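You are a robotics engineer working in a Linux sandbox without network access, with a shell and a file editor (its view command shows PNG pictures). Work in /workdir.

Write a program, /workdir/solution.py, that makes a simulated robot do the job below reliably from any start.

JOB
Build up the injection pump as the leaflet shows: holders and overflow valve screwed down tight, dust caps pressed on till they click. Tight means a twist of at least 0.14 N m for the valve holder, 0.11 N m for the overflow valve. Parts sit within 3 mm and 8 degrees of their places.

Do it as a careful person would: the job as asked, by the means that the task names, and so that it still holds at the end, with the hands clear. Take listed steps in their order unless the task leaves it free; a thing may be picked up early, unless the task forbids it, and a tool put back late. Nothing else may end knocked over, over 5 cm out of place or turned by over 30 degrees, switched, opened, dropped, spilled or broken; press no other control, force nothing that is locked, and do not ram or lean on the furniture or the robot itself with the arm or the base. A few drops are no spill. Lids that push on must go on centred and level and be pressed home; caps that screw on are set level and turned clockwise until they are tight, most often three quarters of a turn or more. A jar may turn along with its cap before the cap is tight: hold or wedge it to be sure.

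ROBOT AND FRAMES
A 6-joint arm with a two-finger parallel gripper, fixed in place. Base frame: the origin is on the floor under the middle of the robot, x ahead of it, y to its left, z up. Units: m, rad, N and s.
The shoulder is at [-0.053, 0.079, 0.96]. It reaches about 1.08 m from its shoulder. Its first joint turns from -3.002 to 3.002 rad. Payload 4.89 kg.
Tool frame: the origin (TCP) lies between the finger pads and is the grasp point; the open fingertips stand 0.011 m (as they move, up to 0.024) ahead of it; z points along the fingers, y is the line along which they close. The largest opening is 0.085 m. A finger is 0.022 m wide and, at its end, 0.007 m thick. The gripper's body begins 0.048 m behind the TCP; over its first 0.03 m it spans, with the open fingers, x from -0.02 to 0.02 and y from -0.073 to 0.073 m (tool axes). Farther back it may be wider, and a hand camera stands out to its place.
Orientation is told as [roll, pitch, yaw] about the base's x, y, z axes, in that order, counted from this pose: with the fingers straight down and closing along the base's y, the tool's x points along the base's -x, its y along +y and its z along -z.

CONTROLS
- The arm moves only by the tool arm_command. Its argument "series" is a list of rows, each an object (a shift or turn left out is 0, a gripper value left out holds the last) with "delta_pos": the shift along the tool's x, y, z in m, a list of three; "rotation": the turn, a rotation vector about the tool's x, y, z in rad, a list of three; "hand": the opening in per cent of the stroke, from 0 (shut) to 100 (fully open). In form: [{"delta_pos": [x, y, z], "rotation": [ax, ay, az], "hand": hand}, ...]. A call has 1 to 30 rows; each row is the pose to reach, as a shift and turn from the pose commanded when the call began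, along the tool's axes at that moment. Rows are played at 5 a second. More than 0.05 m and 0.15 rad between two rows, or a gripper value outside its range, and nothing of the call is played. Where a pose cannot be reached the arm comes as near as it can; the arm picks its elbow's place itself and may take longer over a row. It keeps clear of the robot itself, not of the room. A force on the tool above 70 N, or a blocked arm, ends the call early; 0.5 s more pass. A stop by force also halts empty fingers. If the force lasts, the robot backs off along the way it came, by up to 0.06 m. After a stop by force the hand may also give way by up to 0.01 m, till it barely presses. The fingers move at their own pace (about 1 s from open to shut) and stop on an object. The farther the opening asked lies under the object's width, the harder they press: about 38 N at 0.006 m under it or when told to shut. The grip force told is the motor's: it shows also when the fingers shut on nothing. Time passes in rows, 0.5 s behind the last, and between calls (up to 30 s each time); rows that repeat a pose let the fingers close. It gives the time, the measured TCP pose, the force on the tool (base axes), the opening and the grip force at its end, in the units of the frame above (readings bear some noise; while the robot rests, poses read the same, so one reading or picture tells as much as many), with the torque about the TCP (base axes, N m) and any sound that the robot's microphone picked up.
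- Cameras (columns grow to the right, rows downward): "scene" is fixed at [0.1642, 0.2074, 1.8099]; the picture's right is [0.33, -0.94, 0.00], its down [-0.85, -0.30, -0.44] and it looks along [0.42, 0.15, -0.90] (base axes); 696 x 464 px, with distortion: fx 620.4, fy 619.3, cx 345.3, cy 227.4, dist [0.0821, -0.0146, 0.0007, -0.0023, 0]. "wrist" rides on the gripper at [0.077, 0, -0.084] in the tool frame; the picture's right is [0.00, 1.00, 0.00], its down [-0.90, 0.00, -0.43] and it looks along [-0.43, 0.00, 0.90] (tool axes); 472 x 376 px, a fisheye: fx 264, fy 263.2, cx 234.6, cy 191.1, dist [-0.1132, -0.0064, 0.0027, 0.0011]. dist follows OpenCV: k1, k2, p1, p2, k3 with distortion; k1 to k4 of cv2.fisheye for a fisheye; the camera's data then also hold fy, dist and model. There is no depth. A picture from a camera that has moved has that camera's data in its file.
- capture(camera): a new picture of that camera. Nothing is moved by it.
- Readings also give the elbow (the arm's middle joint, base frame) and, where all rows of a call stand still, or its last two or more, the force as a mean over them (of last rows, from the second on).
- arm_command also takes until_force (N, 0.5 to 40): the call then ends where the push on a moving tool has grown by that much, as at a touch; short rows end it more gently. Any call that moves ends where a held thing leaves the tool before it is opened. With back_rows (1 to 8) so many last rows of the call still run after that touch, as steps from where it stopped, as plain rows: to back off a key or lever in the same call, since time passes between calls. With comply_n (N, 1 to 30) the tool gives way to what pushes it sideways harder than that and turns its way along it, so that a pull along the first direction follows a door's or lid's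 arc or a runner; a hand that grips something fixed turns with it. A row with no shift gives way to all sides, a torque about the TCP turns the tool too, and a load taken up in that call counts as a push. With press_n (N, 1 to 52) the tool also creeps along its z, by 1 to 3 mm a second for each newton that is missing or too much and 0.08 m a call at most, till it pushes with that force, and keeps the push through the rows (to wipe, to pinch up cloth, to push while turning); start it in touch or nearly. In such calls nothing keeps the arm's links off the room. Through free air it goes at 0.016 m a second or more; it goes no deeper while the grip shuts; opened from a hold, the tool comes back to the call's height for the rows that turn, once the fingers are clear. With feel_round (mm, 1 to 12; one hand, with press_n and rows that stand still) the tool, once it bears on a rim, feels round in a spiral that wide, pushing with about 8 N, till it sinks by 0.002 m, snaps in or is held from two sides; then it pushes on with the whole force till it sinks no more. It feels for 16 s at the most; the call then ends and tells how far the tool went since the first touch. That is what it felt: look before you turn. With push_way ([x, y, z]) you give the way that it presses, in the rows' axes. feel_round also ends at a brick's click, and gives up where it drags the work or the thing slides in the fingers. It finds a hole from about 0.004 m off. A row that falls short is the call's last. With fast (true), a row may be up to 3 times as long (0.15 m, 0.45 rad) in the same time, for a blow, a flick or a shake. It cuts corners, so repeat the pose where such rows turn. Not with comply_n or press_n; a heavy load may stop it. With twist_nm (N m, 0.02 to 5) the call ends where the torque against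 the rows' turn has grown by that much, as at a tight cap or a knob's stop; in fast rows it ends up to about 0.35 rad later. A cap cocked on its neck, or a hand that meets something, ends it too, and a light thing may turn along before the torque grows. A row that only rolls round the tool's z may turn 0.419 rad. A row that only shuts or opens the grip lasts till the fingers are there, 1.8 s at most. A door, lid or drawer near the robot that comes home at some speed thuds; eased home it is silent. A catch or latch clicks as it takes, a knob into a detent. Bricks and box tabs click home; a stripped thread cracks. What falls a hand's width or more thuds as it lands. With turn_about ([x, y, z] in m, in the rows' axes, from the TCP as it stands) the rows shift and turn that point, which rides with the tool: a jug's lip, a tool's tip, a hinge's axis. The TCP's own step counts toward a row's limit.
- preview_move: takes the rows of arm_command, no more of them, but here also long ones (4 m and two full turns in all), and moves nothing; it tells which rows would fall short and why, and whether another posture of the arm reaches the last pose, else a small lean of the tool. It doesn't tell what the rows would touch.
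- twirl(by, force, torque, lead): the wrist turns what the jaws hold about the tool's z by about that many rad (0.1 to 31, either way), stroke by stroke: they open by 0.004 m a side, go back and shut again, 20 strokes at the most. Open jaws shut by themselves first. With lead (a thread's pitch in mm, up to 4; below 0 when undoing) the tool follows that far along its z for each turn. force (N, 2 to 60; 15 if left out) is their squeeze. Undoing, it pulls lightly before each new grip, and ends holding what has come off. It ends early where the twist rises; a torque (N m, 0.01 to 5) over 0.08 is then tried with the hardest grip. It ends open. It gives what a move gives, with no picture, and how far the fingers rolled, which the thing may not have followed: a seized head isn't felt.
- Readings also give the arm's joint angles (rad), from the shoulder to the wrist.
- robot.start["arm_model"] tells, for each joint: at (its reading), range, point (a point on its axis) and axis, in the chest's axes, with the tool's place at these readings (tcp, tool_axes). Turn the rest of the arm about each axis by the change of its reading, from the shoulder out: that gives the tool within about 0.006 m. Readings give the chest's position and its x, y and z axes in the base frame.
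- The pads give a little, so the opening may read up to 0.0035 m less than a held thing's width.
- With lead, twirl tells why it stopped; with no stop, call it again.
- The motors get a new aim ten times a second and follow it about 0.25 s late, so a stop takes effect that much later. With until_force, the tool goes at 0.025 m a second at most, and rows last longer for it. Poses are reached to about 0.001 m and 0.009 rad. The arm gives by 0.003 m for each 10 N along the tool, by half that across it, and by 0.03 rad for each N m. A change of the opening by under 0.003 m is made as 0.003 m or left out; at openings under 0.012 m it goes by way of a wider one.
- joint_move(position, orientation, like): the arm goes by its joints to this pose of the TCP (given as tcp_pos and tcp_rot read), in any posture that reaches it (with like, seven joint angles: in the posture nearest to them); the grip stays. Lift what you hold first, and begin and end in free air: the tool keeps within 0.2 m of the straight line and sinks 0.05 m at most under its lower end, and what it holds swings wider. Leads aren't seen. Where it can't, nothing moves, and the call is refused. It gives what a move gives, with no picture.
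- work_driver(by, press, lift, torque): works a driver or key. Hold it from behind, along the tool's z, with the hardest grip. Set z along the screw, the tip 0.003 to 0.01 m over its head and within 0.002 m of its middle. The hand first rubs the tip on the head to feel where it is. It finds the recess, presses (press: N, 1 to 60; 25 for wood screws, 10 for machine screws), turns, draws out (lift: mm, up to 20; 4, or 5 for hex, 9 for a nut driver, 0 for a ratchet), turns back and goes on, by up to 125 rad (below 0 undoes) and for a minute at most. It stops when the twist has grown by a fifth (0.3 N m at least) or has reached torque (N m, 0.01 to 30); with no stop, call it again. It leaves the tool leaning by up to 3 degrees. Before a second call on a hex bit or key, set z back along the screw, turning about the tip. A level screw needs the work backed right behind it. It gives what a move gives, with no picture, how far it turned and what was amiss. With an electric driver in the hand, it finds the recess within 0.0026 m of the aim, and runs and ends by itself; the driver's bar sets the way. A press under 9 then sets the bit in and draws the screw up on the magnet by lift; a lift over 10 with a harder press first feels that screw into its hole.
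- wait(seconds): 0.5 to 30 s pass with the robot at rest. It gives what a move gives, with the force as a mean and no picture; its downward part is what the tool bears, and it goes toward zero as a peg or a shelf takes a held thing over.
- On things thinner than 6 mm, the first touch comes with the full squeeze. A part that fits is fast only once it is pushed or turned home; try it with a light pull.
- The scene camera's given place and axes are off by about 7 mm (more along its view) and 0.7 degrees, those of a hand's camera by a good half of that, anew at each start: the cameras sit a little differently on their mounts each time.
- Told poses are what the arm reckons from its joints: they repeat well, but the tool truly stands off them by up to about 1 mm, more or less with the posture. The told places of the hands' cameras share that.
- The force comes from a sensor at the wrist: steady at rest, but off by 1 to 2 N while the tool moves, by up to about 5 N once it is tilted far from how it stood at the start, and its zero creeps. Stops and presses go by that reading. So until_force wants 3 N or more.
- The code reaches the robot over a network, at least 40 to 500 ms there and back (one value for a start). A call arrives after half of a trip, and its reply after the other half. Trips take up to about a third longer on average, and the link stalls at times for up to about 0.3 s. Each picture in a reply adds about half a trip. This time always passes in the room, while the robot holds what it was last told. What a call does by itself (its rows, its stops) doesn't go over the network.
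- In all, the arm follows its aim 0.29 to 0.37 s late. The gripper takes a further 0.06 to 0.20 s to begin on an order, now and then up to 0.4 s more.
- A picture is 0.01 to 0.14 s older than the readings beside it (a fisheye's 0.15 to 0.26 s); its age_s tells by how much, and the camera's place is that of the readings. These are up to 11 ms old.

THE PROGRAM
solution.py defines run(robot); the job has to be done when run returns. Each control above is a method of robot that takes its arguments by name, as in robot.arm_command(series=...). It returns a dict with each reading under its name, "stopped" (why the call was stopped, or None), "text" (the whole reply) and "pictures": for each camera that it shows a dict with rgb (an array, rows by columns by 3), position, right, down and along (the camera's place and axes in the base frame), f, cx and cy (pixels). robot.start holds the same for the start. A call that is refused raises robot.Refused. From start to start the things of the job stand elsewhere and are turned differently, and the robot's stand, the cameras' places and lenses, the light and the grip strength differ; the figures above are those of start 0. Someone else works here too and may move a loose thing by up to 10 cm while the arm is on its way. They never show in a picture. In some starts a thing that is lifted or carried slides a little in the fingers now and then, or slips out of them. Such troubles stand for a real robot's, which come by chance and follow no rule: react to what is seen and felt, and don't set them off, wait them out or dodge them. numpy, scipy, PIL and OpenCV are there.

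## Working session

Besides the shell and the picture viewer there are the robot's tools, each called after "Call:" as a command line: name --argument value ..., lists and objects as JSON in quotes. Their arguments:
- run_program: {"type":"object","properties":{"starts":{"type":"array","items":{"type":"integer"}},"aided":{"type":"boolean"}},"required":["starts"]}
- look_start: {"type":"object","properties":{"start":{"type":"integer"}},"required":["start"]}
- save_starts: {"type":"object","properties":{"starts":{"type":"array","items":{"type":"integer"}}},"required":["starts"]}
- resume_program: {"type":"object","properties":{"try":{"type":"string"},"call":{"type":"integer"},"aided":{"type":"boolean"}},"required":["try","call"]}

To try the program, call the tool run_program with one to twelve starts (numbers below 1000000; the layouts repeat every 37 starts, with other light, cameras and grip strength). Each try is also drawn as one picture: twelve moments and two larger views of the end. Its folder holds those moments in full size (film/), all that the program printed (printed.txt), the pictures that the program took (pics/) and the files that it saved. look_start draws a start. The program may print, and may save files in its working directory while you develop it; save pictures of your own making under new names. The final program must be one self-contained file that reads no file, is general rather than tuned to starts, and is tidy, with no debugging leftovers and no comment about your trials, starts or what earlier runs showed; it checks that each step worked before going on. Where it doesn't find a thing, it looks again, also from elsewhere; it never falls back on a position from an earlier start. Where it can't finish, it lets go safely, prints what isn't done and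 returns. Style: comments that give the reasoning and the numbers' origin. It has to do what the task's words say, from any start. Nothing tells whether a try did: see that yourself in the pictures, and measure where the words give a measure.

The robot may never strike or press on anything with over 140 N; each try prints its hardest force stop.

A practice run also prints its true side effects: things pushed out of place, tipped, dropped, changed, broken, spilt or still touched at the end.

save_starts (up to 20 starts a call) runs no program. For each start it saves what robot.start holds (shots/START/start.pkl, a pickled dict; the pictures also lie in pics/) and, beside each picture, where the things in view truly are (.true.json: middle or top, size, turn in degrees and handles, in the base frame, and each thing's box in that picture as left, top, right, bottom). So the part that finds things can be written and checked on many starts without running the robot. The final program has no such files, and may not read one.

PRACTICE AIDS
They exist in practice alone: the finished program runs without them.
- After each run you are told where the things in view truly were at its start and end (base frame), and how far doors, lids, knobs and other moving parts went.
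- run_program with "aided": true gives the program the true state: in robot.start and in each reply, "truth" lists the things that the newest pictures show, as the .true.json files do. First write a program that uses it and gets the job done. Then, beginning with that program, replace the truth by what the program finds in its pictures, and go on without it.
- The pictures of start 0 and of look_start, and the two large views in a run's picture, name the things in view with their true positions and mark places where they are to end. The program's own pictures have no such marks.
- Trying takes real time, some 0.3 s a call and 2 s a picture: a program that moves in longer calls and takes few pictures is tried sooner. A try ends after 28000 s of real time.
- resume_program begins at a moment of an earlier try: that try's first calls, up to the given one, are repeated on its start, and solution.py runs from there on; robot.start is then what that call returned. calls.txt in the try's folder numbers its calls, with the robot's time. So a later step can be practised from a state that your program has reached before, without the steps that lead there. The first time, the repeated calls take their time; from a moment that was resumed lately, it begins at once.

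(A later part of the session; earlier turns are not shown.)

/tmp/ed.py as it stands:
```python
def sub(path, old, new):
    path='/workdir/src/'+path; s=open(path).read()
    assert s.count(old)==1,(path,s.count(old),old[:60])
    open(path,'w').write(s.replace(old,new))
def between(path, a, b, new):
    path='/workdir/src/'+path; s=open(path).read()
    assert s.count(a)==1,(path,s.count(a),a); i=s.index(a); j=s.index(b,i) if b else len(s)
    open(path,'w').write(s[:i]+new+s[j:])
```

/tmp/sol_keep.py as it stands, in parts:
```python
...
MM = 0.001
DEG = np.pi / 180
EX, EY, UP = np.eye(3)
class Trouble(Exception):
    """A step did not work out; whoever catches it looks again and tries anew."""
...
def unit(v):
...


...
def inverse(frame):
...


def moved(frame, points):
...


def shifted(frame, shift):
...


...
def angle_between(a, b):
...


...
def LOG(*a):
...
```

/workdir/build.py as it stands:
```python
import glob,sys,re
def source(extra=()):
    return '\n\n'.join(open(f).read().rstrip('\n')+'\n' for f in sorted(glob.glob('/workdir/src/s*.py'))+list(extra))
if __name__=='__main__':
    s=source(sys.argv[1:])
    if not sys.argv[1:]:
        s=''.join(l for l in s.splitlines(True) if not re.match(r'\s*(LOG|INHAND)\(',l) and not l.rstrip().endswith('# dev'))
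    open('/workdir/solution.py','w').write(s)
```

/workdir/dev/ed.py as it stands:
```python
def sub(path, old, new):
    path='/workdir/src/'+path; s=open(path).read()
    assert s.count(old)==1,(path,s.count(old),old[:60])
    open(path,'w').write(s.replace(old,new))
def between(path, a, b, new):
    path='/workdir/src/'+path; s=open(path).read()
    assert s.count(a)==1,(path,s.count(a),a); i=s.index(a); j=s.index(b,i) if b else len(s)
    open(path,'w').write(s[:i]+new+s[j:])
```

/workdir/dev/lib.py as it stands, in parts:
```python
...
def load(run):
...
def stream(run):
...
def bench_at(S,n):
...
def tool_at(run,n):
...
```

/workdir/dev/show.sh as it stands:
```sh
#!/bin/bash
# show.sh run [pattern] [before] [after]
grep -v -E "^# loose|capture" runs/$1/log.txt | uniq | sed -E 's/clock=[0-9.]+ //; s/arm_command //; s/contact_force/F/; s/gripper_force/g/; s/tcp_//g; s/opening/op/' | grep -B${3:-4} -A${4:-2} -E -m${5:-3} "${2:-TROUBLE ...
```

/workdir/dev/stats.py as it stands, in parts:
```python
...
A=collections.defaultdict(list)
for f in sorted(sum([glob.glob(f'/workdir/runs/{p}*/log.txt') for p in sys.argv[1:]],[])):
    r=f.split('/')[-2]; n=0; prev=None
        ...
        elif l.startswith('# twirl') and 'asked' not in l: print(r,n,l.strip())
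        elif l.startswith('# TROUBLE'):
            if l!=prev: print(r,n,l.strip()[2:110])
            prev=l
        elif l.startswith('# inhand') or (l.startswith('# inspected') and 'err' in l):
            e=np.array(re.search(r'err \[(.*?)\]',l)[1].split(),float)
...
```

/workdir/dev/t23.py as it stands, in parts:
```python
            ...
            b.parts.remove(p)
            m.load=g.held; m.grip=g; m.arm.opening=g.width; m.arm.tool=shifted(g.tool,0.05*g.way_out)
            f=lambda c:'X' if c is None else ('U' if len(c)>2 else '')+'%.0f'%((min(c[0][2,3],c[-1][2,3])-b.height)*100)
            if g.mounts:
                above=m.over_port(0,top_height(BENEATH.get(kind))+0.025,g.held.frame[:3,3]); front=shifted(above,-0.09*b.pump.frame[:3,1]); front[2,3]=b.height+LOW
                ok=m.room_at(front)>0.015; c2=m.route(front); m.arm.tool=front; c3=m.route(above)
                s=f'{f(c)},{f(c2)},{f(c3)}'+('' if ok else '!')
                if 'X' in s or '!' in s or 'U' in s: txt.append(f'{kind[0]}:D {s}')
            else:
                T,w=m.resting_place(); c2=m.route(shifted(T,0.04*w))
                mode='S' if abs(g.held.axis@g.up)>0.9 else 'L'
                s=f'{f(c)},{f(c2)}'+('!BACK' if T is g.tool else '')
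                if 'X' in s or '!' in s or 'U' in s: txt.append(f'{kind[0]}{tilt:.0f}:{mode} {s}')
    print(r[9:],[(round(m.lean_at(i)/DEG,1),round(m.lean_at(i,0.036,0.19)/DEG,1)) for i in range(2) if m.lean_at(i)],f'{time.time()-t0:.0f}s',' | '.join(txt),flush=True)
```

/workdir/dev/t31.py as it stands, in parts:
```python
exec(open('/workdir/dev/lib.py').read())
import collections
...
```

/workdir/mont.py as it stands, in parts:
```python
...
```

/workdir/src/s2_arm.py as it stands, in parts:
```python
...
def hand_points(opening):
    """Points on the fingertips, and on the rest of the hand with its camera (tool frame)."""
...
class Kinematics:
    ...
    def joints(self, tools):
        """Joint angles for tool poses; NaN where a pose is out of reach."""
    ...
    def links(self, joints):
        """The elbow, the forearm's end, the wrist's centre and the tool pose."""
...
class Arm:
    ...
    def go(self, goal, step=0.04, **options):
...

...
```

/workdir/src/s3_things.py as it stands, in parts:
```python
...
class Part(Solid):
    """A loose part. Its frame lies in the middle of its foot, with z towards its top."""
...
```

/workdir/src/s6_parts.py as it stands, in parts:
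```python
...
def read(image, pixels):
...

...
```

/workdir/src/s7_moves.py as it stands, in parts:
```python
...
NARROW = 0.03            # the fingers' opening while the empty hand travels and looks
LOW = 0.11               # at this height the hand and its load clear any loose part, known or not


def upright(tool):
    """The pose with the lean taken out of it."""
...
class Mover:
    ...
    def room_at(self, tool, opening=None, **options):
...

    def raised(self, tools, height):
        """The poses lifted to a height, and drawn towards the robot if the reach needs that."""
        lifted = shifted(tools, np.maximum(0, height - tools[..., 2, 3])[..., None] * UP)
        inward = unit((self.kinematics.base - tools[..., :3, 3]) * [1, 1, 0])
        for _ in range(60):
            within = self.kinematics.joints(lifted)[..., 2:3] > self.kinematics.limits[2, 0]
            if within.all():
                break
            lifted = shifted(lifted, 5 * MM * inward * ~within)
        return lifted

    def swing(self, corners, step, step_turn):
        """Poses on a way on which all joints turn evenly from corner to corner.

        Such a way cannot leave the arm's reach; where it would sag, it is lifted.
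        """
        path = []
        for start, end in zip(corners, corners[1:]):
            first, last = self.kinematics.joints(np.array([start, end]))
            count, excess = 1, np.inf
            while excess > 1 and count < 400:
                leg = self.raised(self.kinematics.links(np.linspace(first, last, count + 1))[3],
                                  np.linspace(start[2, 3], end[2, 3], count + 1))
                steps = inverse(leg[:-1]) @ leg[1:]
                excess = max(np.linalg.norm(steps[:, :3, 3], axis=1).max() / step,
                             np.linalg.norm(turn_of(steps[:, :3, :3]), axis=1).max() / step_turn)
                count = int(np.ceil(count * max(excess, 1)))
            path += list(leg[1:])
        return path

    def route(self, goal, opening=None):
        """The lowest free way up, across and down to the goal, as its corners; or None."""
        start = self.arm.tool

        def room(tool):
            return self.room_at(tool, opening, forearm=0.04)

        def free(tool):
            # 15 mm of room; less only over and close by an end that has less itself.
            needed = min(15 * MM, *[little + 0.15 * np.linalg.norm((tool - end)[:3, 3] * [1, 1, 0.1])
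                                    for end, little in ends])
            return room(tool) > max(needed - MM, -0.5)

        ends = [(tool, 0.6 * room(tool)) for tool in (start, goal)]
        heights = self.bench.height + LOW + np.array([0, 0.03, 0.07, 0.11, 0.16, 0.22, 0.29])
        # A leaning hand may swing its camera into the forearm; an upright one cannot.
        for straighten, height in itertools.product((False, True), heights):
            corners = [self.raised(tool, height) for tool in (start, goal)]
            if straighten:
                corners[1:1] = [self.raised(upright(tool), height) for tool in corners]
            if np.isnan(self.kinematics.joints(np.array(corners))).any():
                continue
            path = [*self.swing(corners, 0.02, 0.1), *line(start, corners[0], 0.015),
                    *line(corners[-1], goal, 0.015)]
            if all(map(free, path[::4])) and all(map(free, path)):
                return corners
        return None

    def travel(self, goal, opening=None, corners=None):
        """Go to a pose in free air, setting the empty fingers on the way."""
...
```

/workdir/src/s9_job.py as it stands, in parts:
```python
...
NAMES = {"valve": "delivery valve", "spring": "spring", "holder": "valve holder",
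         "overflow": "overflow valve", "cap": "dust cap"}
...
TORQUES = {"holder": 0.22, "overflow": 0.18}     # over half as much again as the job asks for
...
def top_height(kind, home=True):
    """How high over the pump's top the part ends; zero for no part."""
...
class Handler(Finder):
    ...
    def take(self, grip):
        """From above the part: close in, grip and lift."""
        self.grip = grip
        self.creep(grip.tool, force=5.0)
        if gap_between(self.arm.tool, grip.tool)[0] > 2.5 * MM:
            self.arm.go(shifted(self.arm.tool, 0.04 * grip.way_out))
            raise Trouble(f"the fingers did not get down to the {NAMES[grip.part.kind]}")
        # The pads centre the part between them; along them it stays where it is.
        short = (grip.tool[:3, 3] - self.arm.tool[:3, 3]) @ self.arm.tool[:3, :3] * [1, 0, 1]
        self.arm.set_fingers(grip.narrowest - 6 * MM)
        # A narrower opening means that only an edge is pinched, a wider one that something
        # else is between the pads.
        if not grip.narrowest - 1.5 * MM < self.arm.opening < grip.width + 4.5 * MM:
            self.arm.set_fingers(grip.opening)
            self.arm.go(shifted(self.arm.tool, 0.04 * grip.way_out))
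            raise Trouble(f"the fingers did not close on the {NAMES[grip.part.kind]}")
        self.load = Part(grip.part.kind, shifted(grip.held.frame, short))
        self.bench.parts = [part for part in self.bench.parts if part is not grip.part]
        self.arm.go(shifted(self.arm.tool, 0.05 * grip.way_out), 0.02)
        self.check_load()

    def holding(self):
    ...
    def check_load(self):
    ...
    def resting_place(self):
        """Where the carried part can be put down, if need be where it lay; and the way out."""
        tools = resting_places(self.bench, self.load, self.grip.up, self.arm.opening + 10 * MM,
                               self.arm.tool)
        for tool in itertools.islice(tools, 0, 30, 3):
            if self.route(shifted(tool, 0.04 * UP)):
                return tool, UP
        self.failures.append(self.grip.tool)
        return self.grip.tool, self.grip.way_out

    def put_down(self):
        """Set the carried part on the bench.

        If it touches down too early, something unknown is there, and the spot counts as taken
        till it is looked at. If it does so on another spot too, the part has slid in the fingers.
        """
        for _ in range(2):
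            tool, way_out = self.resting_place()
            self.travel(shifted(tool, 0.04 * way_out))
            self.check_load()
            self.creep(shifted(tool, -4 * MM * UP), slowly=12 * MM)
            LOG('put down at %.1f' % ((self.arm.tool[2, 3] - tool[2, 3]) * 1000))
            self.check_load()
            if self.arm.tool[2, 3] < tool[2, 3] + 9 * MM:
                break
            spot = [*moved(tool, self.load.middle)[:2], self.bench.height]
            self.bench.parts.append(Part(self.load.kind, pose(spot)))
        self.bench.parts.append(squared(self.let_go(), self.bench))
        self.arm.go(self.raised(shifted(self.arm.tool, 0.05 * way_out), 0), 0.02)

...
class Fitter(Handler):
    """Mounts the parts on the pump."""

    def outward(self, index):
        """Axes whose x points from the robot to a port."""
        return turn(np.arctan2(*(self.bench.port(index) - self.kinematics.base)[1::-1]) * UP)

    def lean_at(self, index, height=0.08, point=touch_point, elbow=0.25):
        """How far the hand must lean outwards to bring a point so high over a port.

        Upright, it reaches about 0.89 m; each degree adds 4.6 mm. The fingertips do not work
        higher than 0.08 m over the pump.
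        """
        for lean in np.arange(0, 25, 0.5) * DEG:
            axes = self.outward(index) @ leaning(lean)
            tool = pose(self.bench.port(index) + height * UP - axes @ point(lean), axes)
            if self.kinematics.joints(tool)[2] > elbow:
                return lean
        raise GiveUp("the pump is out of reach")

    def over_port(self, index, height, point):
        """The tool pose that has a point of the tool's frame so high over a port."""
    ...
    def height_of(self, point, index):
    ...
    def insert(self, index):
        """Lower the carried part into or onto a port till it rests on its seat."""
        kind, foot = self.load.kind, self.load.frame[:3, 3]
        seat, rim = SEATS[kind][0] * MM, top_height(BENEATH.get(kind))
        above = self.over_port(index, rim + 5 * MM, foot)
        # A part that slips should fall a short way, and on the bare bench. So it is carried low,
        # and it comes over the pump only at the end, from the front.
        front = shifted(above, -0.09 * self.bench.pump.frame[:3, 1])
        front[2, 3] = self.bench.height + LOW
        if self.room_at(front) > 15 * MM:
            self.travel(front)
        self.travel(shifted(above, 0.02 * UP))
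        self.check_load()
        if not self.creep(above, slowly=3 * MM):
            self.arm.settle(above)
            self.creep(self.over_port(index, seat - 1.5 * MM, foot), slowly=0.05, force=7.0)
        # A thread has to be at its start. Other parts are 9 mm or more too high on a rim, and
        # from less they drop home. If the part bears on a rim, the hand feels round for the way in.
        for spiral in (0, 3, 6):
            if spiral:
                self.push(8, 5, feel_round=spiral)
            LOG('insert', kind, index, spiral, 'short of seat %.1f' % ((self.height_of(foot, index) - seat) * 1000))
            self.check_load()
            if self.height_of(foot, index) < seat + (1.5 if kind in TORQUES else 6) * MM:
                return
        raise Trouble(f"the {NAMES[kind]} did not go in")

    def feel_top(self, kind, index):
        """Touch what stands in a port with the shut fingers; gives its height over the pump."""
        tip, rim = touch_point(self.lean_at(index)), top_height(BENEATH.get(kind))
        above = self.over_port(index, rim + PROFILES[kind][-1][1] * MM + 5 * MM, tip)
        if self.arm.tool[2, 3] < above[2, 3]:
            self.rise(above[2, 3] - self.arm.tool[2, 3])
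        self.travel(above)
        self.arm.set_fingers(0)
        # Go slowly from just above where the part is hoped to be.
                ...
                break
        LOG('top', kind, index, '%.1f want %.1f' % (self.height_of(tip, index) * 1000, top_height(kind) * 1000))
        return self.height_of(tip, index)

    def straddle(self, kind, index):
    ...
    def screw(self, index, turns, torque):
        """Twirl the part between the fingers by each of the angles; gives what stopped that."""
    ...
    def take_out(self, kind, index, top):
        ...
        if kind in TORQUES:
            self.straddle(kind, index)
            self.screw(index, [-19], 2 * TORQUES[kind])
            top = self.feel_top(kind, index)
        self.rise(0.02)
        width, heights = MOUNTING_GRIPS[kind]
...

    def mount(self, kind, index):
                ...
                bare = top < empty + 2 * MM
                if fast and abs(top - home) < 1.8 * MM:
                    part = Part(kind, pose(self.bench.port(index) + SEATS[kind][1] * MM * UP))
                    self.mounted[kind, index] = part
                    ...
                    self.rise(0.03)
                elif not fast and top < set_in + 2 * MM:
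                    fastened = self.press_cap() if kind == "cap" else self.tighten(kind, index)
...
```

View /workdir/runs/012_start49/film.png

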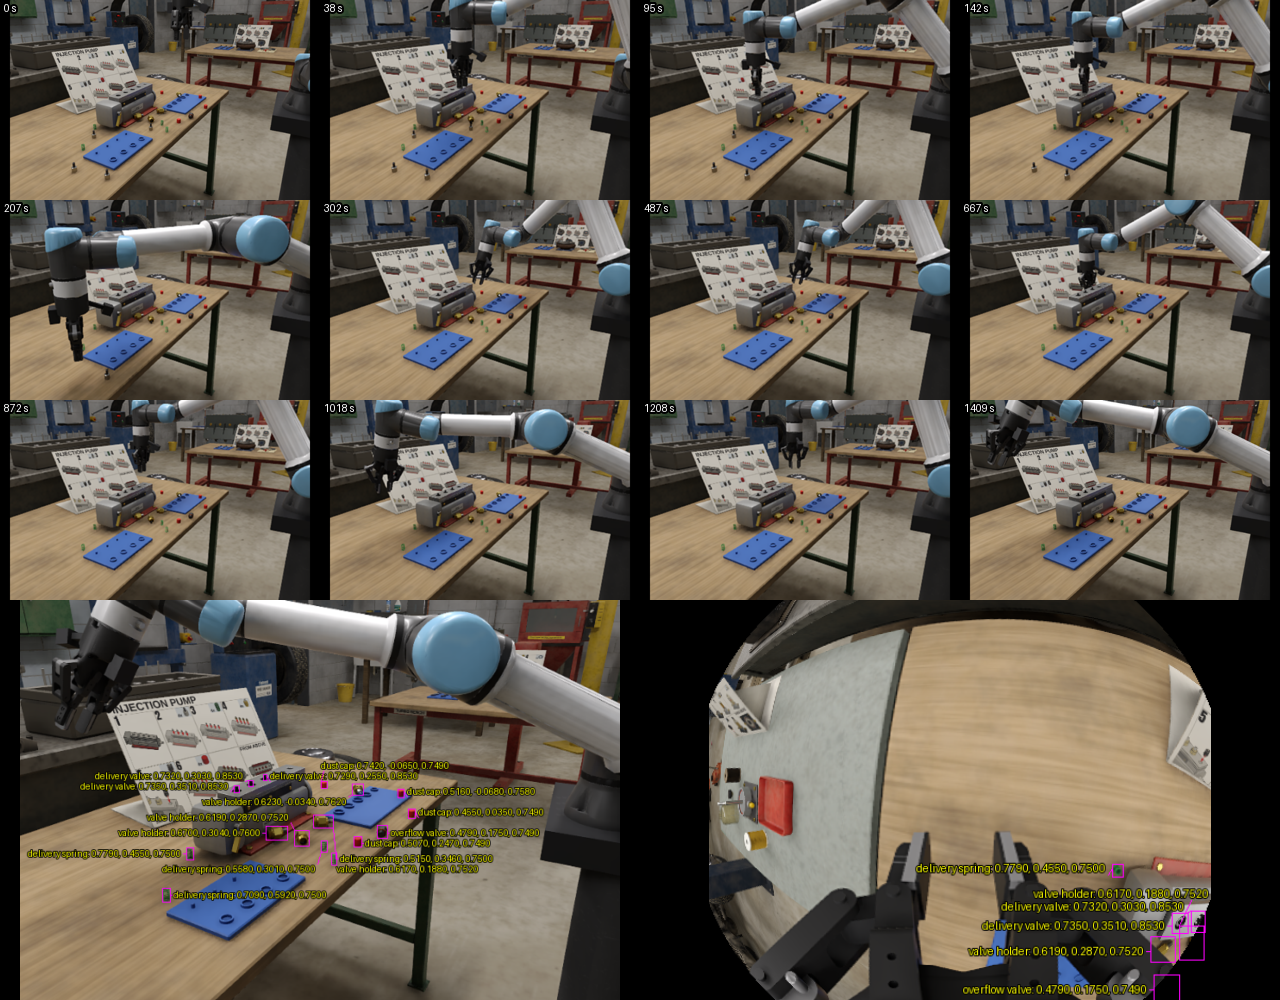

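```bash
cd /workdir && export OMP_NUM_THREADS=1 OPENBLAS_NUM_THREADS=1 && cat > dev/slips.py <<'E'
exec(open('/workdir/dev/lib.py').read())
import re
for f in sorted(sum([glob.glob(f'/workdir/runs/{p}*/log.txt') for p in sys.argv[1:]],[])):
    r=f.split('/')[-2]; L=open(f).read().splitlines(); S=None
    for i,l in enumerate(L):
        if l.startswith('# TROUBLE') and ('slipped' in l or 'held thing' in l):
            calls=[x for x in L[:i] if x[0].isdigit() and 'tcp_pos' in x]; n=int(calls[-1].split()[0])
            g=max(j for j in range(i) if L[j].startswith('# grip')); kind=L[g].split()[2]
            S=S or stream(r)
            try:
                before=bench_at(S,n); after=[s for s in S if 'state' in s and s['n']>n][0]
            except Exception as e: print(r,n,kind,'?'); continue
            T=tool_at(r,n); old=min([p for p in before.parts if p.kind==kind and p.middle[2]<0.83],key=lambda p:np.linalg.norm(p.middle-eval(re.search(r'\[.*?\]',[x for x in L[:g] if x.startswith('# inspected')][-1])[0].replace('[ ','[').replace('  ',' ').replace('  ',' ').replace(' ]',']').replace(' ',','))))
            new=[Part(k,f) for k,f in after['parts'] if k==kind and all(np.linalg.norm(Part(k,f).middle-p.middle)>0.006 for p in before.parts if p is not old and p.kind==kind)]
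            rel=lambda x:(moved(inverse(before.pump.frame),x)*1000).round().astype(int)
            since=[x for x in L[g:i] if x[0].isdigit() and 'tcp_pos' in x]
            print(r,n,kind,'mount' if 'True' in L[g] else 'side','from',rel(old.middle),'hand',rel(T[:3,3]),'found',[(rel(p.middle),round(angle_between(p.axis,UP)/DEG)) for p in new],'front',round(before.top.low[1]*1000),'calls',len(since),re.search(r'stopped in row \d+',calls[-1]) and re.search(r'stopped in row \d+',calls[-1])[0])
E
python3 dev/slips.py 009 010 011 012
```

```text
009_start0 550 overflow side from [ 451 -229    9] hand [ 460 -251   73] found [(array([ 452, -229,    9]), 90)] front -270 calls 6 stopped in row 3
009_start19 127 valve side from [-242 -231   15] hand [-111  -89  165] found [(array([-225, -200,    9]), 114)] front -270 calls 6 stopped in row 9
009_start19 257 valve side from [-227 -200    7] hand [-175 -171  107] found [(array([-203, -147,   18]), 90)] front -270 calls 7 stopped in row 13
009_start8 485 holder side from [391 -92  21] hand [381 -91  88] found [(array([ 389, -108,   22]), 90)] front -270 calls 5 stopped in row 3
011_start9 464 holder mount from [  72 -150   23] hand [  40 -107  110] found [(array([  99, -109,   12]), 90)] front -270 calls 6 stopped in row 6
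012_start41 363 holder mount from [  -3 -169   23] hand [-71  -4 201] found [] front -270 calls 37 stopped in row 3
012_start42 52 valve mount from [  16 -101   15] hand [-70 -94 109] found [(array([   1, -105,    7]), 90)] front -270 calls 6 stopped in row 6
012_start42 540 overflow mount from [  51 -109   19] hand [  51 -109   89] found [(array([  89, -109,   10]), 90)] front -270 calls 5 stopped in row 3
012_start49 126 valve mount from [-384 -215   15] hand [-330 -172  143] found [] front -270 calls 6 stopped in row 6
012_start55 291 holder mount from [ -88 -151   23] hand [ -88 -151   88] found [(array([ -87, -151,   23]), 0)] front -270 calls 5 stopped in row 3
```

```bash
cd /workdir && bash dev/show.sh 012_start41 "twirl None" 14 22 1; echo; bash dev/show.sh 012_start42 "TROUBLE" 5 3 2;  bash dev/show.sh 012_start55 "TROUBLE" 5 3 2; grep -n "top valve" runs/012*/log.txt | awk '$5<5'
```

```text
343 [908] [(1, None)] -> pos=[0.9489, 0.2232, 0.8873] rot=[-0.025, -0.147, 0.348] F=[-0.2, -0.2, -0.9] op=0.0372 g=0.0
# twirl the twist at the wrist rose to the torque asked for lean 8.5 - 5.0
344 [910] [(4, None)] -> pos=[0.9489, 0.2232, 0.949] rot=[-0.025, -0.147, 0.348] F=[-0.5, 0.5, -1.0] op=0.0372 g=0.1
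345 [911] [(2, None)] -> pos=[0.9553, 0.2248, 0.95] rot=[0.0, -0.148, 0.243] F=[-0.5, -0.4, -0.8] op=0.0372 g=0.1
346 [912] [(1, 0.0)] -> pos=[0.9552, 0.2249, 0.95] rot=[0.0, -0.148, 0.245] F=[-0.6, -0.3, -0.8] op=0.0 g=27.6
347 [917] [(18, None), 4.0] -> stopped=stopped in row 17: FORCE pos=[0.955, 0.2249, 0.9182] rot=[0.0, -0.147, 0.245] F=[-0.2, 0.1, 0.1] op=0.0 g=27.8
# top holder 0 37.1 want 35.2
348 [918] [(2, None)] -> pos=[0.9551, 0.2248, 0.9479] rot=[0.0, -0.148, 0.245] F=[-0.5, 0.0, -1.2] op=0.0 g=28.4
349 [919] [(2, 35.7)] -> pos=[0.9481, 0.2228, 0.9301] rot=[0.0, -0.148, 0.245] F=[-0.4, 0.1, -0.6] op=0.036 g=0.2
350 [922] [(15, None), 4.0] -> pos=[0.9481, 0.2228, 0.891] rot=[0.0, -0.148, 0.245] F=[-0.6, 0.1, -0.6] op=0.036 g=0.1
351 [923] [(1, None)] -> pos=[0.9491, 0.224, 0.8907] rot=[0.0, -0.061, 0.246] F=[-0.2, -0.1, -1.0] op=0.036 g=0.0
352 [1003] twirl [-19, 15, 0.44, np.int64(-2)] -> pos=[0.9499, 0.2236, 0.8943] rot=[-0.031, 0.029, 2.73] F=[-0.4, -0.5, -0.9] op=0.0372 g=0.0 fingers rolled=-11.886 strokes=6
353 [1004] [(1, 45.2)] -> pos=[0.9499, 0.2236, 0.8943] rot=[-0.031, 0.029, 2.73] F=[-0.5, -0.2, -0.8] op=0.0452 g=0.1
354 [1004] [(1, None)] -> pos=[0.9478, 0.2228, 0.8939] rot=[-0.082, 0.099, 2.726] F=[-0.5, 0.2, -0.3] op=0.0452 g=0.0
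# twirl None lean 8.5 - 5.0
355 [1005] [(3, None)] -> pos=[0.9481, 0.2236, 0.9495] rot=[-0.086, 0.101, 2.726] F=[-0.1, -0.3, -1.0] op=0.0452 g=0.0
356 [1008] [(19, None)] -> pos=[0.9553, 0.2241, 0.9491] rot=[-0.004, -0.145, 0.246] F=[-0.5, 0.1, -0.9] op=0.0452 g=0.0
357 [1009] [(1, 0.0)] -> pos=[0.9553, 0.224, 0.9491] rot=[-0.004, -0.145, 0.248] F=[-0.5, 0.0, -0.7] op=0.0 g=27.9
358 [1012] [(18, None), 4.0] -> stopped=stopped in row 15: FORCE pos=[0.9558, 0.2246, 0.921] rot=[0.002, -0.152, 0.246] F=[-0.4, -0.1, 0.3] op=0.0 g=27.1
# top holder 0 39.8 want 35.2
359 [1013] [(2, None)] -> pos=[0.9557, 0.2248, 0.9407] rot=[0.002, -0.152, 0.246] F=[-0.4, 0.2, -1.2] op=0.0 g=28.2
360 [1014] [(2, 38.0)] -> pos=[0.9475, 0.2226, 0.9409] rot=[0.002, -0.152, 0.246] F=[0.0, -0.1, -0.8] op=0.038 g=0.0
361 [1017] [(23, None), 5.0] -> pos=[0.9471, 0.223, 0.8891] rot=[0.003, -0.14, 0.246] F=[-0.4, 0.0, -0.1] op=0.038 g=0.0
362 [1018] [(1, 18.0)] -> pos=[0.9472, 0.2225, 0.8893] rot=[0.002, -0.14, 0.246] F=[0.2, -1.9, 0.0] op=0.0272 g=33.5
363 [1019] [(3, None)] -> stopped=stopped in row 3: the held thing left the tool; the commanded pose is now the measured one pos=[0.947, 0.2232, 0.9388] rot=[0.003, -0.14, 0.2
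# TROUBLE the valve holder slipped out of the fingers
364 [1020] [(3, None)] -> pos=[0.9463, 0.2235, 0.9891] rot=[0.002, -0.14, 0.246] F=[-0.1, -0.3, -1.1] op=0.018 g=0.1
365 [1021] [(6, 30.0)] -> pos=[0.9251, 0.2166, 0.9424] rot=[0.005, 0.0, -0.394] F=[-0.1, -0.3, -0.5] op=0.03 g=0.0
367 [1024] [(7, 30.0)] -> pos=[0.7856, 0.1776, 0.8956] rot=[-0.003, 0.003, -0.393] F=[0.0, -0.2, -0.5] op=0.03 g=0.1
369 [1031] [(18, 30.0)] -> pos=[0.9612, 0.5161, 0.9077] rot=[0.614, 0.522, -2.182] F=[-0.2, 0.3, -0.3] op=0.03 g=0.1
371 [1033] [(5, 30.0)] -> pos=[0.8147, 0.5777, 0.9248] rot=[0.192, 0.187, -2.339] F=[-0.1, -0.1, -0.5] op=0.03 g=0.1
373 [1036] [(7, 30.0)] -> pos=[0.9915, 0.3839, 0.9257] rot=[0.384, 0.358, -2.286] F=[-0.3, 0.1, -0.7] op=0.03 g=0.0
375 [1038] [(8, 30.0)] -> pos=[0.8494, 0.4193, 0.9327] rot=[0.002, 0.0, -1.574] F=[-0.1, -0.5, -0.6] op=0.03 g=0.1
377 [1041] [(5, 30.0)] -> pos=[0.8586, 0.2642, 0.9318] rot=[0.002, 0.0, -1.574] F=[-0.3, 0.3, -0.6] op=0.03 g=0.1
379 [1043] [(5, 30.0)] -> pos=[0.8276, 0.1162, 0.9326] rot=[0.002, 0.0, -1.566] F=[0.1, -0.3, -0.9] op=0.03 g=0.0
381 [1045] [(5, 30.0)] -> pos=[0.7551, -0.0306, 0.9319] rot=[0.002, 0.0, -1.566] F=[0.0, 0.0, -0.9] op=0.03 g=0.1
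383 [1048] [(5, 30.0)] -> pos=[0.8853, -0.0902, 0.9315] rot=[-0.003, 0.0, -1.574] F=[-0.6, -0.1, -0.7] op=0.03 g=0.0

# has_moved valve known 1.00 here 0.79 max 0.79 [ 0.  -0.5  0. ]
49 [122] [(22, None), 5.0] -> pos=[0.6703, 0.491, 0.7875] rot=[-0.004, -0.148, 0.52] F=[0.5, 0.1, 0.3] op=0.0179 g=0.0
50 [124] [(1, 0.6)] -> pos=[0.6703, 0.491, 0.7875] rot=[-0.004, -0.148, 0.52] F=[0.3, 0.0, 0.5] op=0.0069 g=30.6
51 [126] [(3, None)] -> pos=[0.6705, 0.4916, 0.8379] rot=[-0.004, -0.148, 0.52] F=[0.7, -0.5, -0.9] op=0.0069 g=30.5
52 [129] [(6, None)] -> stopped=stopped in row 6: the held thing left the tool; the commanded pose is now the measured one pos=[0.6625, 0.5784, 0.8491] rot=[0.0, -0.146, 0.714
# TROUBLE the arm did not get to its goal (stopped in row 6: the held thing left the tool; the commanded pose is now the measured one)
53 [130] [(3, None)] -> pos=[0.6627, 0.578, 0.8994] rot=[0.002, -0.147, 0.712] F=[0.6, -0.2, -0.7] op=0.0 g=23.5
54 [132] [(3, 30.0)] -> pos=[0.7098, 0.5564, 0.944] rot=[-0.004, 0.0, 0.786] F=[0.3, 0.4, 0.4] op=0.0299 g=0.1
56 [135] [(5, 30.0)] -> pos=[0.5659, 0.539, 0.897] rot=[0.005, -0.003, 0.785] F=[0.7, 0.1, 0.7] op=0.0299 g=0.0
--
536 [1742] [(2, None)] -> pos=[0.6725, 0.4569, 0.8294] rot=[0.0, 0.002, 0.002] F=[-1.4, 0.1, 1.2] op=0.0297 g=0.1
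# has_moved overflow known 1.00 here 0.80 max 0.80 [0. 0. 0.]
538 [1748] [(23, None), 5.0] -> pos=[0.672, 0.456, 0.7791] rot=[0.005, -0.004, -0.009] F=[-0.7, 0.1, 0.6] op=0.0297 g=0.0
539 [1750] [(1, 13.0)] -> pos=[0.672, 0.456, 0.7792] rot=[0.005, -0.004, -0.009] F=[-0.3, -0.1, 0.9] op=0.0189 g=24.1
540 [1752] [(3, None)] -> stopped=stopped in row 3: the held thing left the tool; the commanded pose is now the measured one pos=[0.6722, 0.4564, 0.8287] rot=[0.0, 0.0, -0.009
# TROUBLE the overflow valve slipped out of the fingers
541 [1753] [(3, None)] -> pos=[0.6719, 0.4564, 0.8781] rot=[0.0, 0.0, -0.009] F=[-0.6, -0.1, 0.4] op=0.0124 g=0.0
542 [1755] [(4, 30.0)] -> pos=[0.7322, 0.4571, 0.9449] rot=[0.0, -0.002, 0.002] F=[-1.1, 0.4, 0.7] op=0.0304 g=0.0
544 [1757] [(5, 30.0)] -> pos=[0.6183, 0.3676, 0.8968] rot=[0.002, -0.002, 0.002] F=[-0.8, 0.4, 0.4] op=0.0304 g=0.0
287 [682] [(2, None)] -> pos=[0.5334, 0.4305, 0.8279] rot=[-0.002, -0.007, 0.789] F=[-0.2, -0.5, 0.5] op=0.0359 g=0.2
# has_moved holder known 1.00 here 0.86 max 0.86 [-0.5 -1.   0. ]
289 [687] [(23, None), 5.0] -> pos=[0.5333, 0.4297, 0.7766] rot=[0.002, 0.002, 0.789] F=[-0.3, -0.3, 0.3] op=0.0359 g=0.1
290 [689] [(1, 18.0)] -> pos=[0.5335, 0.4297, 0.7768] rot=[0.002, 0.001, 0.78] F=[-0.3, -0.3, 0.5] op=0.0239 g=17.4
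291 [690] [(3, None)] -> stopped=stopped in row 3: the held thing left the tool; the commanded pose is now the measured one pos=[0.5336, 0.4296, 0.8271] rot=[0.002, 0.0, 0.78]
# TROUBLE the valve holder slipped out of the fingers
292 [691] [(3, None)] -> pos=[0.5337, 0.4297, 0.8771] rot=[0.002, 0.0, 0.78] F=[-0.3, -0.1, -0.4] op=0.0177 g=0.0
293 [692] [(4, 30.0)] -> pos=[0.5756, 0.4726, 0.943] rot=[0.002, 0.0, 0.78] F=[0.0, -0.5, 0.0] op=0.0296 g=0.1
295 [695] [(5, 30.0)] -> pos=[0.4321, 0.4552, 0.8965] rot=[0.002, 0.0, 0.789] F=[0.2, 0.0, 0.2] op=0.0296 g=0.1
runs/012_start42/log.txt:70:# top valve 0 -1.4 want 10.0
runs/012_start49/log.txt:197:# top valve 3 0.2 want 10.0
```

```bash
cd /workdir; for r in 012_start41 012_start42 012_start61 012_start43 011_start9; do echo $r; grep -E "^# (top|twirl|press.*True|insert)" runs/$r/log.txt | awk '/top/{printf "%s%s:%+.1f ", substr($3,1,1),$4,$5-$7} /twirl/{printf "[L%s] ", $(NF-2)} /press/{printf "(%s) ", $3} /insert/{printf "i%s ", $NF}'; echo; done; sed -n '/^38[3-9] /,/MOUNTED/p' runs/012_start41/log.txt | grep -E "^#" | cut -c1-120 | head -30
```

```text
012_start41
i-0.2 v0:+1.6 i0.1 v1:+1.5 i0.1 v2:+1.4 i0.1 v3:+1.1 i-1.0 s0:+1.6 i0.1 s1:+1.3 i0.0 s2:+1.4 i-0.8 s3:+1.5 i-1.6 [L8.5] h0:+1.9 [L8.5] h0:+4.6 h0:+4.5 [L8.5] h0:+1.7 i-3.1 [L4.5] h1:+1.6 i-1.7 [L0.0] h2:+1.5 i-0.6 [L0.0] h3:+1.4 i-1.1 [L0.0] o4:+1.5 i0.0 c0:+2.9 (22) c0:+1.8 c0:-2.5 i0.1 c0:+3.0 (32) c0:+1.6 i-0.0 c1:+2.7 (22) c1:+1.6 i-0.2 c2:+2.6 (22) c2:+1.2 i0.1 c3:+2.5 (22) c3:+1.2 
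012_start42
v0:-11.4 i0.2 v0:+0.7 i0.0 v1:+0.4 i0.2 v2:+0.2 i-0.2 v3:+0.2 i0.2 s0:+0.9 i-0.1 s1:+0.5 i0.0 s2:+0.1 i0.1 s3:+0.4 i-1.7 [L8.5] h0:+0.8 i1.2 [L4.0] h1:+0.4 i-1.5 [L0.0] h2:+0.4 i-1.1 [L0.0] h3:+0.2 i-2.6 [L0.0] o4:+0.4 i0.0 c0:+2.0 (22) c0:+0.7 i-1.1 c1:+1.7 (32) c1:+0.5 i0.1 c2:+1.6 (32) c2:+0.3 i0.2 c3:+1.7 (32) c3:+0.2 
012_start61
i-0.2 v0:+0.2 i0.2 v1:+0.0 i-0.1 v2:+0.0 i0.1 v3:+0.2 i-0.1 s0:+0.2 i-0.1 s1:+0.3 i-0.2 s2:+0.1 i0.1 s3:+0.0 i-2.9 [L0.0] h0:+0.2 i-1.2 [L0.0] h1:+0.2 i-0.7 [L0.0] h2:+0.1 i-1.6 [L0.0] h3:+0.1 i-1.0 [L0.0] o4:+0.1 i-0.1 c0:+1.3 (32) c0:+0.2 i-0.1 c1:+1.2 (22) c1:+0.1 i0.2 c2:+1.3 (12) c2:+0.2 i-0.3 c3:+1.5 (32) c3:+0.0 
012_start43
i0.1 v0:-0.2 i3.3 v1:-0.1 i0.0 v2:+0.0 i-0.2 v3:-0.1 i0.0 s0:+0.0 i0.1 s1:-0.1 i-0.3 s2:+0.0 i0.7 s3:-0.2 i-1.8 [L0.0] h0:+0.0 i-1.7 [L0.0] h1:-0.1 i-1.0 [L0.0] h2:-0.1 i-2.0 [L0.0] h3:+0.1 i-2.0 [L0.0] o4:-0.1 i0.0 c0:+1.1 (22) c0:-0.2 i-0.2 c1:+1.1 (22) c1:-0.1 i0.4 c2:+1.1 (22) c2:-0.2 i-0.1 c3:+1.2 (22) c3:-0.1 
011_start9
i-0.2 v0:+0.5 i-0.5 v1:+0.2 i-0.3 v2:+0.3 i0.1 v3:+0.1 i-0.0 s0:+0.5 i-0.0 s1:+0.4 i0.0 s2:+0.4 i-0.0 s3:+0.5 i-1.4 [L2.0] h0:+0.6 i-1.4 [L0.0] h1:+0.4 h2:-17.9 i1.6 i-3.3 [L0.0] h2:+0.5 i-1.5 [L0.0] h3:+0.3 i-1.7 [L0.0] o4:+0.6 i0.4 c0:+1.4 (12) c0:+0.3 i0.2 c1:+1.6 (22) c1:+0.2 i0.0 c2:+1.5 (22) c2:+0.3 i-0.0 c3:+1.6 (22) c3:+0.5 
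# loose cccchhho
# top holder 0 39.7 want 35.2
# twirl the twist at the wrist rose to the torque asked for lean 8.5 - 5.0
# top holder 0 36.9 want 35.2
# MOUNTED holder 0 clock 990.6
```

```bash
cd /workdir && export OMP_NUM_THREADS=1 OPENBLAS_NUM_THREADS=1 && cat > dev/t33.py <<'E'
exec(open('/workdir/dev/lib.py').read())
run='012_start49'; S=stream(run); b=bench_at(S,125)
class FA: pass
m=Fitter.__new__(Fitter); m.kinematics=b.kinematics; m.bench=b; m.arm=FA(); m.failures=[]
p=min([p for p in b.parts if p.kind=='valve'],key=lambda p:np.linalg.norm(p.middle-[0.542,0.676,0.755])); b.parts.remove(p)
m.load=Part('valve',inverse(tool_at(run,124))@p.frame); m.arm.tool=tool_at(run,125); m.arm.opening=0.0068
above=m.over_port(3,0.005,m.load.frame[:3,3]); front=shifted(above,-0.09*b.pump.frame[:3,1]); front[2,3]=b.height+LOW
print(m.room_at(front)); c=m.route(front); print([x[:3,3] for x in c])
for T in m.swing([m.raised(m.arm.tool,b.height+LOW),front],0.03,0.14): print(moved(inverse(b.pump.frame),T[:3,3]),m.room_at(T,forearm=0.04))
E
python3 dev/t33.py
```

```text
0.03
[array([0.5428, 0.6769, 0.8797]), array([0.6372, 0.2131, 0.8797])]
[-0.3626 -0.1963  0.1111] 0.03
[-0.3402 -0.1792  0.1121] 0.03
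[-0.3171 -0.1634  0.1129] 0.03
[-0.2936 -0.1489  0.1137] 0.03
[-0.2696 -0.1357  0.1143] 0.03
[-0.2452 -0.1238  0.1149] 0.03
[-0.2205 -0.1132  0.1153] 0.03
[-0.1956 -0.104   0.1155] 0.03
[-0.1705 -0.0961  0.1157] 0.021142069582460447
[-0.1454 -0.0896  0.1157] 0.014057612564074104
[-0.1203 -0.0844  0.1156] 0.013837425165086986
[-0.0952 -0.0805  0.1154] 0.02163330215845937
[-0.0703 -0.078   0.115 ] 0.02645707057711006
[-0.0457 -0.0767  0.1145] 0.025419703076040523
[-0.0213 -0.0767  0.1139] 0.025667175979311466
[ 0.0028 -0.078   0.1131] 0.027173210284152524
[ 0.0263 -0.0805  0.1122] 0.029907653049666014
[ 0.0494 -0.0841  0.1112] 0.03
[ 0.072 -0.089  0.11 ] 0.03
```

```bash
cd /workdir && export OMP_NUM_THREADS=1 OPENBLAS_NUM_THREADS=1 && cp -r src src_bak3 && python3 - <<'E'
exec(open('dev/ed.py').read())
sub('s7_moves.py','''LOW = 0.11               # at this height the hand and its load clear any loose part, known or not
''','''CLEAR = 0.045            # no loose part stands higher, not even a valve on a board (40 mm)
''')
sub('s7_moves.py','''    def swing(self, corners, step, step_turn):''','''    def cruising(self, tool):
        """The least height for travel, at which the hand clears any loose part, known or not.

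        A part is carried no higher than that, since it bounces the farther the deeper it falls.
        """
        if self.load is None:
            return self.bench.height + CLEAR + 0.065       # the fingertips, with 40 mm to spare
        points = np.vstack([self.load.points(), hand_points(round(self.arm.opening, 3))[0]])
        return self.bench.height + CLEAR - (points @ tool[2, :3]).min()

    def swing(self, corners, step, step_turn):''')
between('s7_moves.py','''        heights = self.bench.height + LOW''','''            if np.isnan(self.kinematics.joints(np.array(corners)))''','''        extras = np.array([0, 15, 30, 50, 75, 110, 160, 220, 290]) * MM
        # A leaning hand may swing its camera into the forearm; an upright one cannot.
        for between, extra in itertools.product(([], [upright(start), upright(goal)]), extras):
            corners = [self.raised(tool, self.cruising(tool) + extra)
                       for tool in (start, *between, goal)]
''')
sub('s9_job.py','''        front = shifted(above, -0.09 * self.bench.pump.frame[:3, 1])
        front[2, 3] = self.bench.height + LOW
''','''        front = shifted(above, -0.11 * self.bench.pump.frame[:3, 1])
        front[2, 3] = self.cruising(front)
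''')
sub('s9_job.py','''        self.arm.go(shifted(self.arm.tool, 0.05 * grip.way_out), 0.02)
        self.check_load()
''','''        lift = min(0.05, 0.035 / grip.way_out[2])
        self.arm.go(shifted(self.arm.tool, lift * grip.way_out), 0.015)
        self.check_load()
''')
sub('s9_job.py','''            if self.route(shifted(tool, 0.04 * UP)):''','''            if self.route(shifted(tool, CLEAR * UP)):''')
sub('s9_job.py','''            self.travel(shifted(tool, 0.04 * way_out))''','''            self.travel(shifted(tool, CLEAR * way_out))''')
sub('s9_job.py','''    """Mounts the parts on the pump."""

''','''    """Mounts the parts on the pump."""

    def __init__(self, robot):
        super().__init__(robot)
        self.too_high = []               # by how much each mounted part felt too high

    def bias(self):
        """Eye and touch differ by up to 2 mm in height, but alike at all ports."""
        return np.median(self.too_high or 0)

''')
sub('s9_job.py','''        LOG('top', kind, index, '%.1f want %.1f' % (self.height_of(tip, index) * 1000, top_height(kind) * 1000))
        return self.height_of(tip, index)
''','''        LOG('top', kind, index, '%.1f want %.1f' % ((self.height_of(tip, index) - self.bias()) * 1000, top_height(kind) * 1000), 'bias %.1f' % (self.bias() * 1000))
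        return self.height_of(tip, index) - self.bias()
''')
sub('s9_job.py','''            self.screw(index, [-19], 2 * TORQUES[kind])
            top = self.feel_top(kind, index)
''','''            self.screw(index, (-19, -19), 2 * TORQUES[kind])
            top = self.feel_top(kind, index)
            if top < top_height(kind, home=False) - 2 * MM:
                raise Trouble(f"the {NAMES[kind]} is still in its thread")
''')
sub('s9_job.py','''                if fast and abs(top - home) < 1.8 * MM:
                    part =''','''                # The first part to go in is a valve, which is either home or far from it.
                if fast and not bare and abs(top - home) < (2.5 if self.too_high else 4) * MM:
                    self.too_high.append(top + self.bias() - home)
                    part =''')
sub('s9_job.py','''top < set_in + 2 * MM:''','''top < set_in + 2.5 * MM:''')
E
grep -n "LOW" src/*.py; python3 - <<'E'
s=open('/workdir/dev/t23.py').read()
s=s.replace("front=shifted(above,-0.09*b.pump.frame[:3,1]); front[2,3]=b.height+LOW","front=shifted(above,-0.11*b.pump.frame[:3,1]); front[2,3]=m.cruising(front)")
s=s.replace("m.arm.tool=shifted(g.tool,0.05*g.way_out)\n","m.arm.tool=shifted(g.tool,min(0.05,0.035/g.way_out[2])*g.way_out)\n")
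s=s.replace("c2=m.route(shifted(T,0.04*w))","c2=m.route(shifted(T,CLEAR*w))")
s=s.replace("[(round(m.lean_at(i)/DEG,1),round(m.lean_at(i,0.036,0.19)/DEG,1)) for i in range(2) if m.lean_at(i)]","'foot',np.percentile(H,[10,50,90,100]).round()")
s=s.replace("txt=[];","txt=[]; H=[];")
s=s.replace("                s=f'{f(c)},{f(c2)},{f(c3)}'","                if c2: H.append((moved(c2[0],g.held.points())[:,2].min()-b.height)*1000)\n                s=f'{f(c)},{f(c2)},{f(c3)}'")
s=s.replace("                mode='S'","                if c2: H.append((moved(c2[0],g.held.points())[:,2].min()-b.height)*1000)\n                mode='S'")
s=s.replace("m.over_port(0,top","m.over_port(len(H)%4,top")
open('/workdir/dev/t23.py','w').write(s)
E
(python3 dev/t23.py 0 > /tmp/n0 2>&1 & python3 dev/t23.py 1 > /tmp/n1 2>&1; wait); cat /tmp/n0 /tmp/n1
```

```text
start1 foot [ 45.  45. 120. 155.] 7s 
start0 foot [ 45.  45.  74. 155.] 8s 
start11 foot [ 45.  45. 105. 155.] 9s 
start15 foot [ 45.  45. 120. 155.] 7s 
start2 foot [ 45.  45. 155. 155.] 15s 
start4 foot [ 45.  45. 119. 155.] 6s 
start8 foot [ 45.  45. 120. 120.] 6s 
start5 foot [ 45.  45.  95. 155.] 7s 
start10 foot [ 45.  45. 105. 155.] 5s 
start13 foot [ 45.  45. 119. 155.] 8s 
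start16 foot [ 45.  45. 120. 155.] 6s 
start3 foot [ 45.  45. 105. 120.] 11s 
start7 foot [ 45.  45. 155. 155.] 8s 
start9 foot [ 45.  45. 107. 155.] 16s 
```

```bash
cd /workdir && export OMP_NUM_THREADS=1 OPENBLAS_NUM_THREADS=1 && python3 - <<'E'
exec(open('dev/ed.py').read())
between('s7_moves.py','''        extras = np.array([0, 15''','''            corners = [self.raised(tool, self.cruising(tool) + extra)''','''        extras = np.array([0, 15, 30, 50, 75, 110, 160, 220, 290]) * MM
        # A part goes round in front of the pump rather than high over it.
        halfway = self.kinematics.links(self.kinematics.joints(np.array([start, goal])).mean(0))[3]
        detours = [[shifted(halfway, by * self.inward(halfway))] for by in (0.06, 0.12, 0.18)]
        ways = [*itertools.product(extras, [[], *(detours if self.load else [])]),
                # A leaning hand may swing its camera into the forearm; an upright one cannot.
                *itertools.product(extras, [[upright(start), upright(goal)]])]
        for extra, between in ways:
''')
sub('s7_moves.py','''    def raised(self, tools, height):''','''    def inward(self, tools):
        return unit((self.kinematics.base - tools[..., :3, 3]) * [1, 1, 0])

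    def raised(self, tools, height):''')
sub('s7_moves.py','''        inward = unit((self.kinematics.base - tools[..., :3, 3]) * [1, 1, 0])
''','')
sub('s7_moves.py','''5 * MM * inward * ~within''','''5 * MM * self.inward(tools) * ~within''')
E
sed -i "s/('U' if len(c)>2 else '')/('U' if len(c)>3 else '')/" dev/t23.py
(python3 dev/t23.py 0 > /tmp/n0 2>&1 & python3 dev/t23.py 1 > /tmp/n1 2>&1; wait); cat /tmp/n0 /tmp/n1
```

```text
start1 foot [ 45.  45.  57. 120.] 7s 
start0 foot [45. 45. 45. 60.] 7s 
start11 foot [ 45.  45.  75. 155.] 9s 
start15 foot [ 45.  45. 120. 120.] 7s 
start2 foot [ 45.  45.  46. 120.] 15s 
start4 foot [ 45.  45.  57. 155.] 7s 
start8 foot [ 45.  45. 120. 120.] 7s 
start5 foot [45. 45. 45. 45.] 6s 
start10 foot [ 45.  45.  51. 120.] 5s 
start13 foot [ 45.  45.  45. 120.] 8s 
start16 foot [ 45.  45.  45. 120.] 5s 
start3 foot [ 45.  45.  75. 120.] 10s 
start7 foot [ 45.  45.  74. 120.] 8s 
start9 foot [ 45.  45.  66. 155.] 15s 
```

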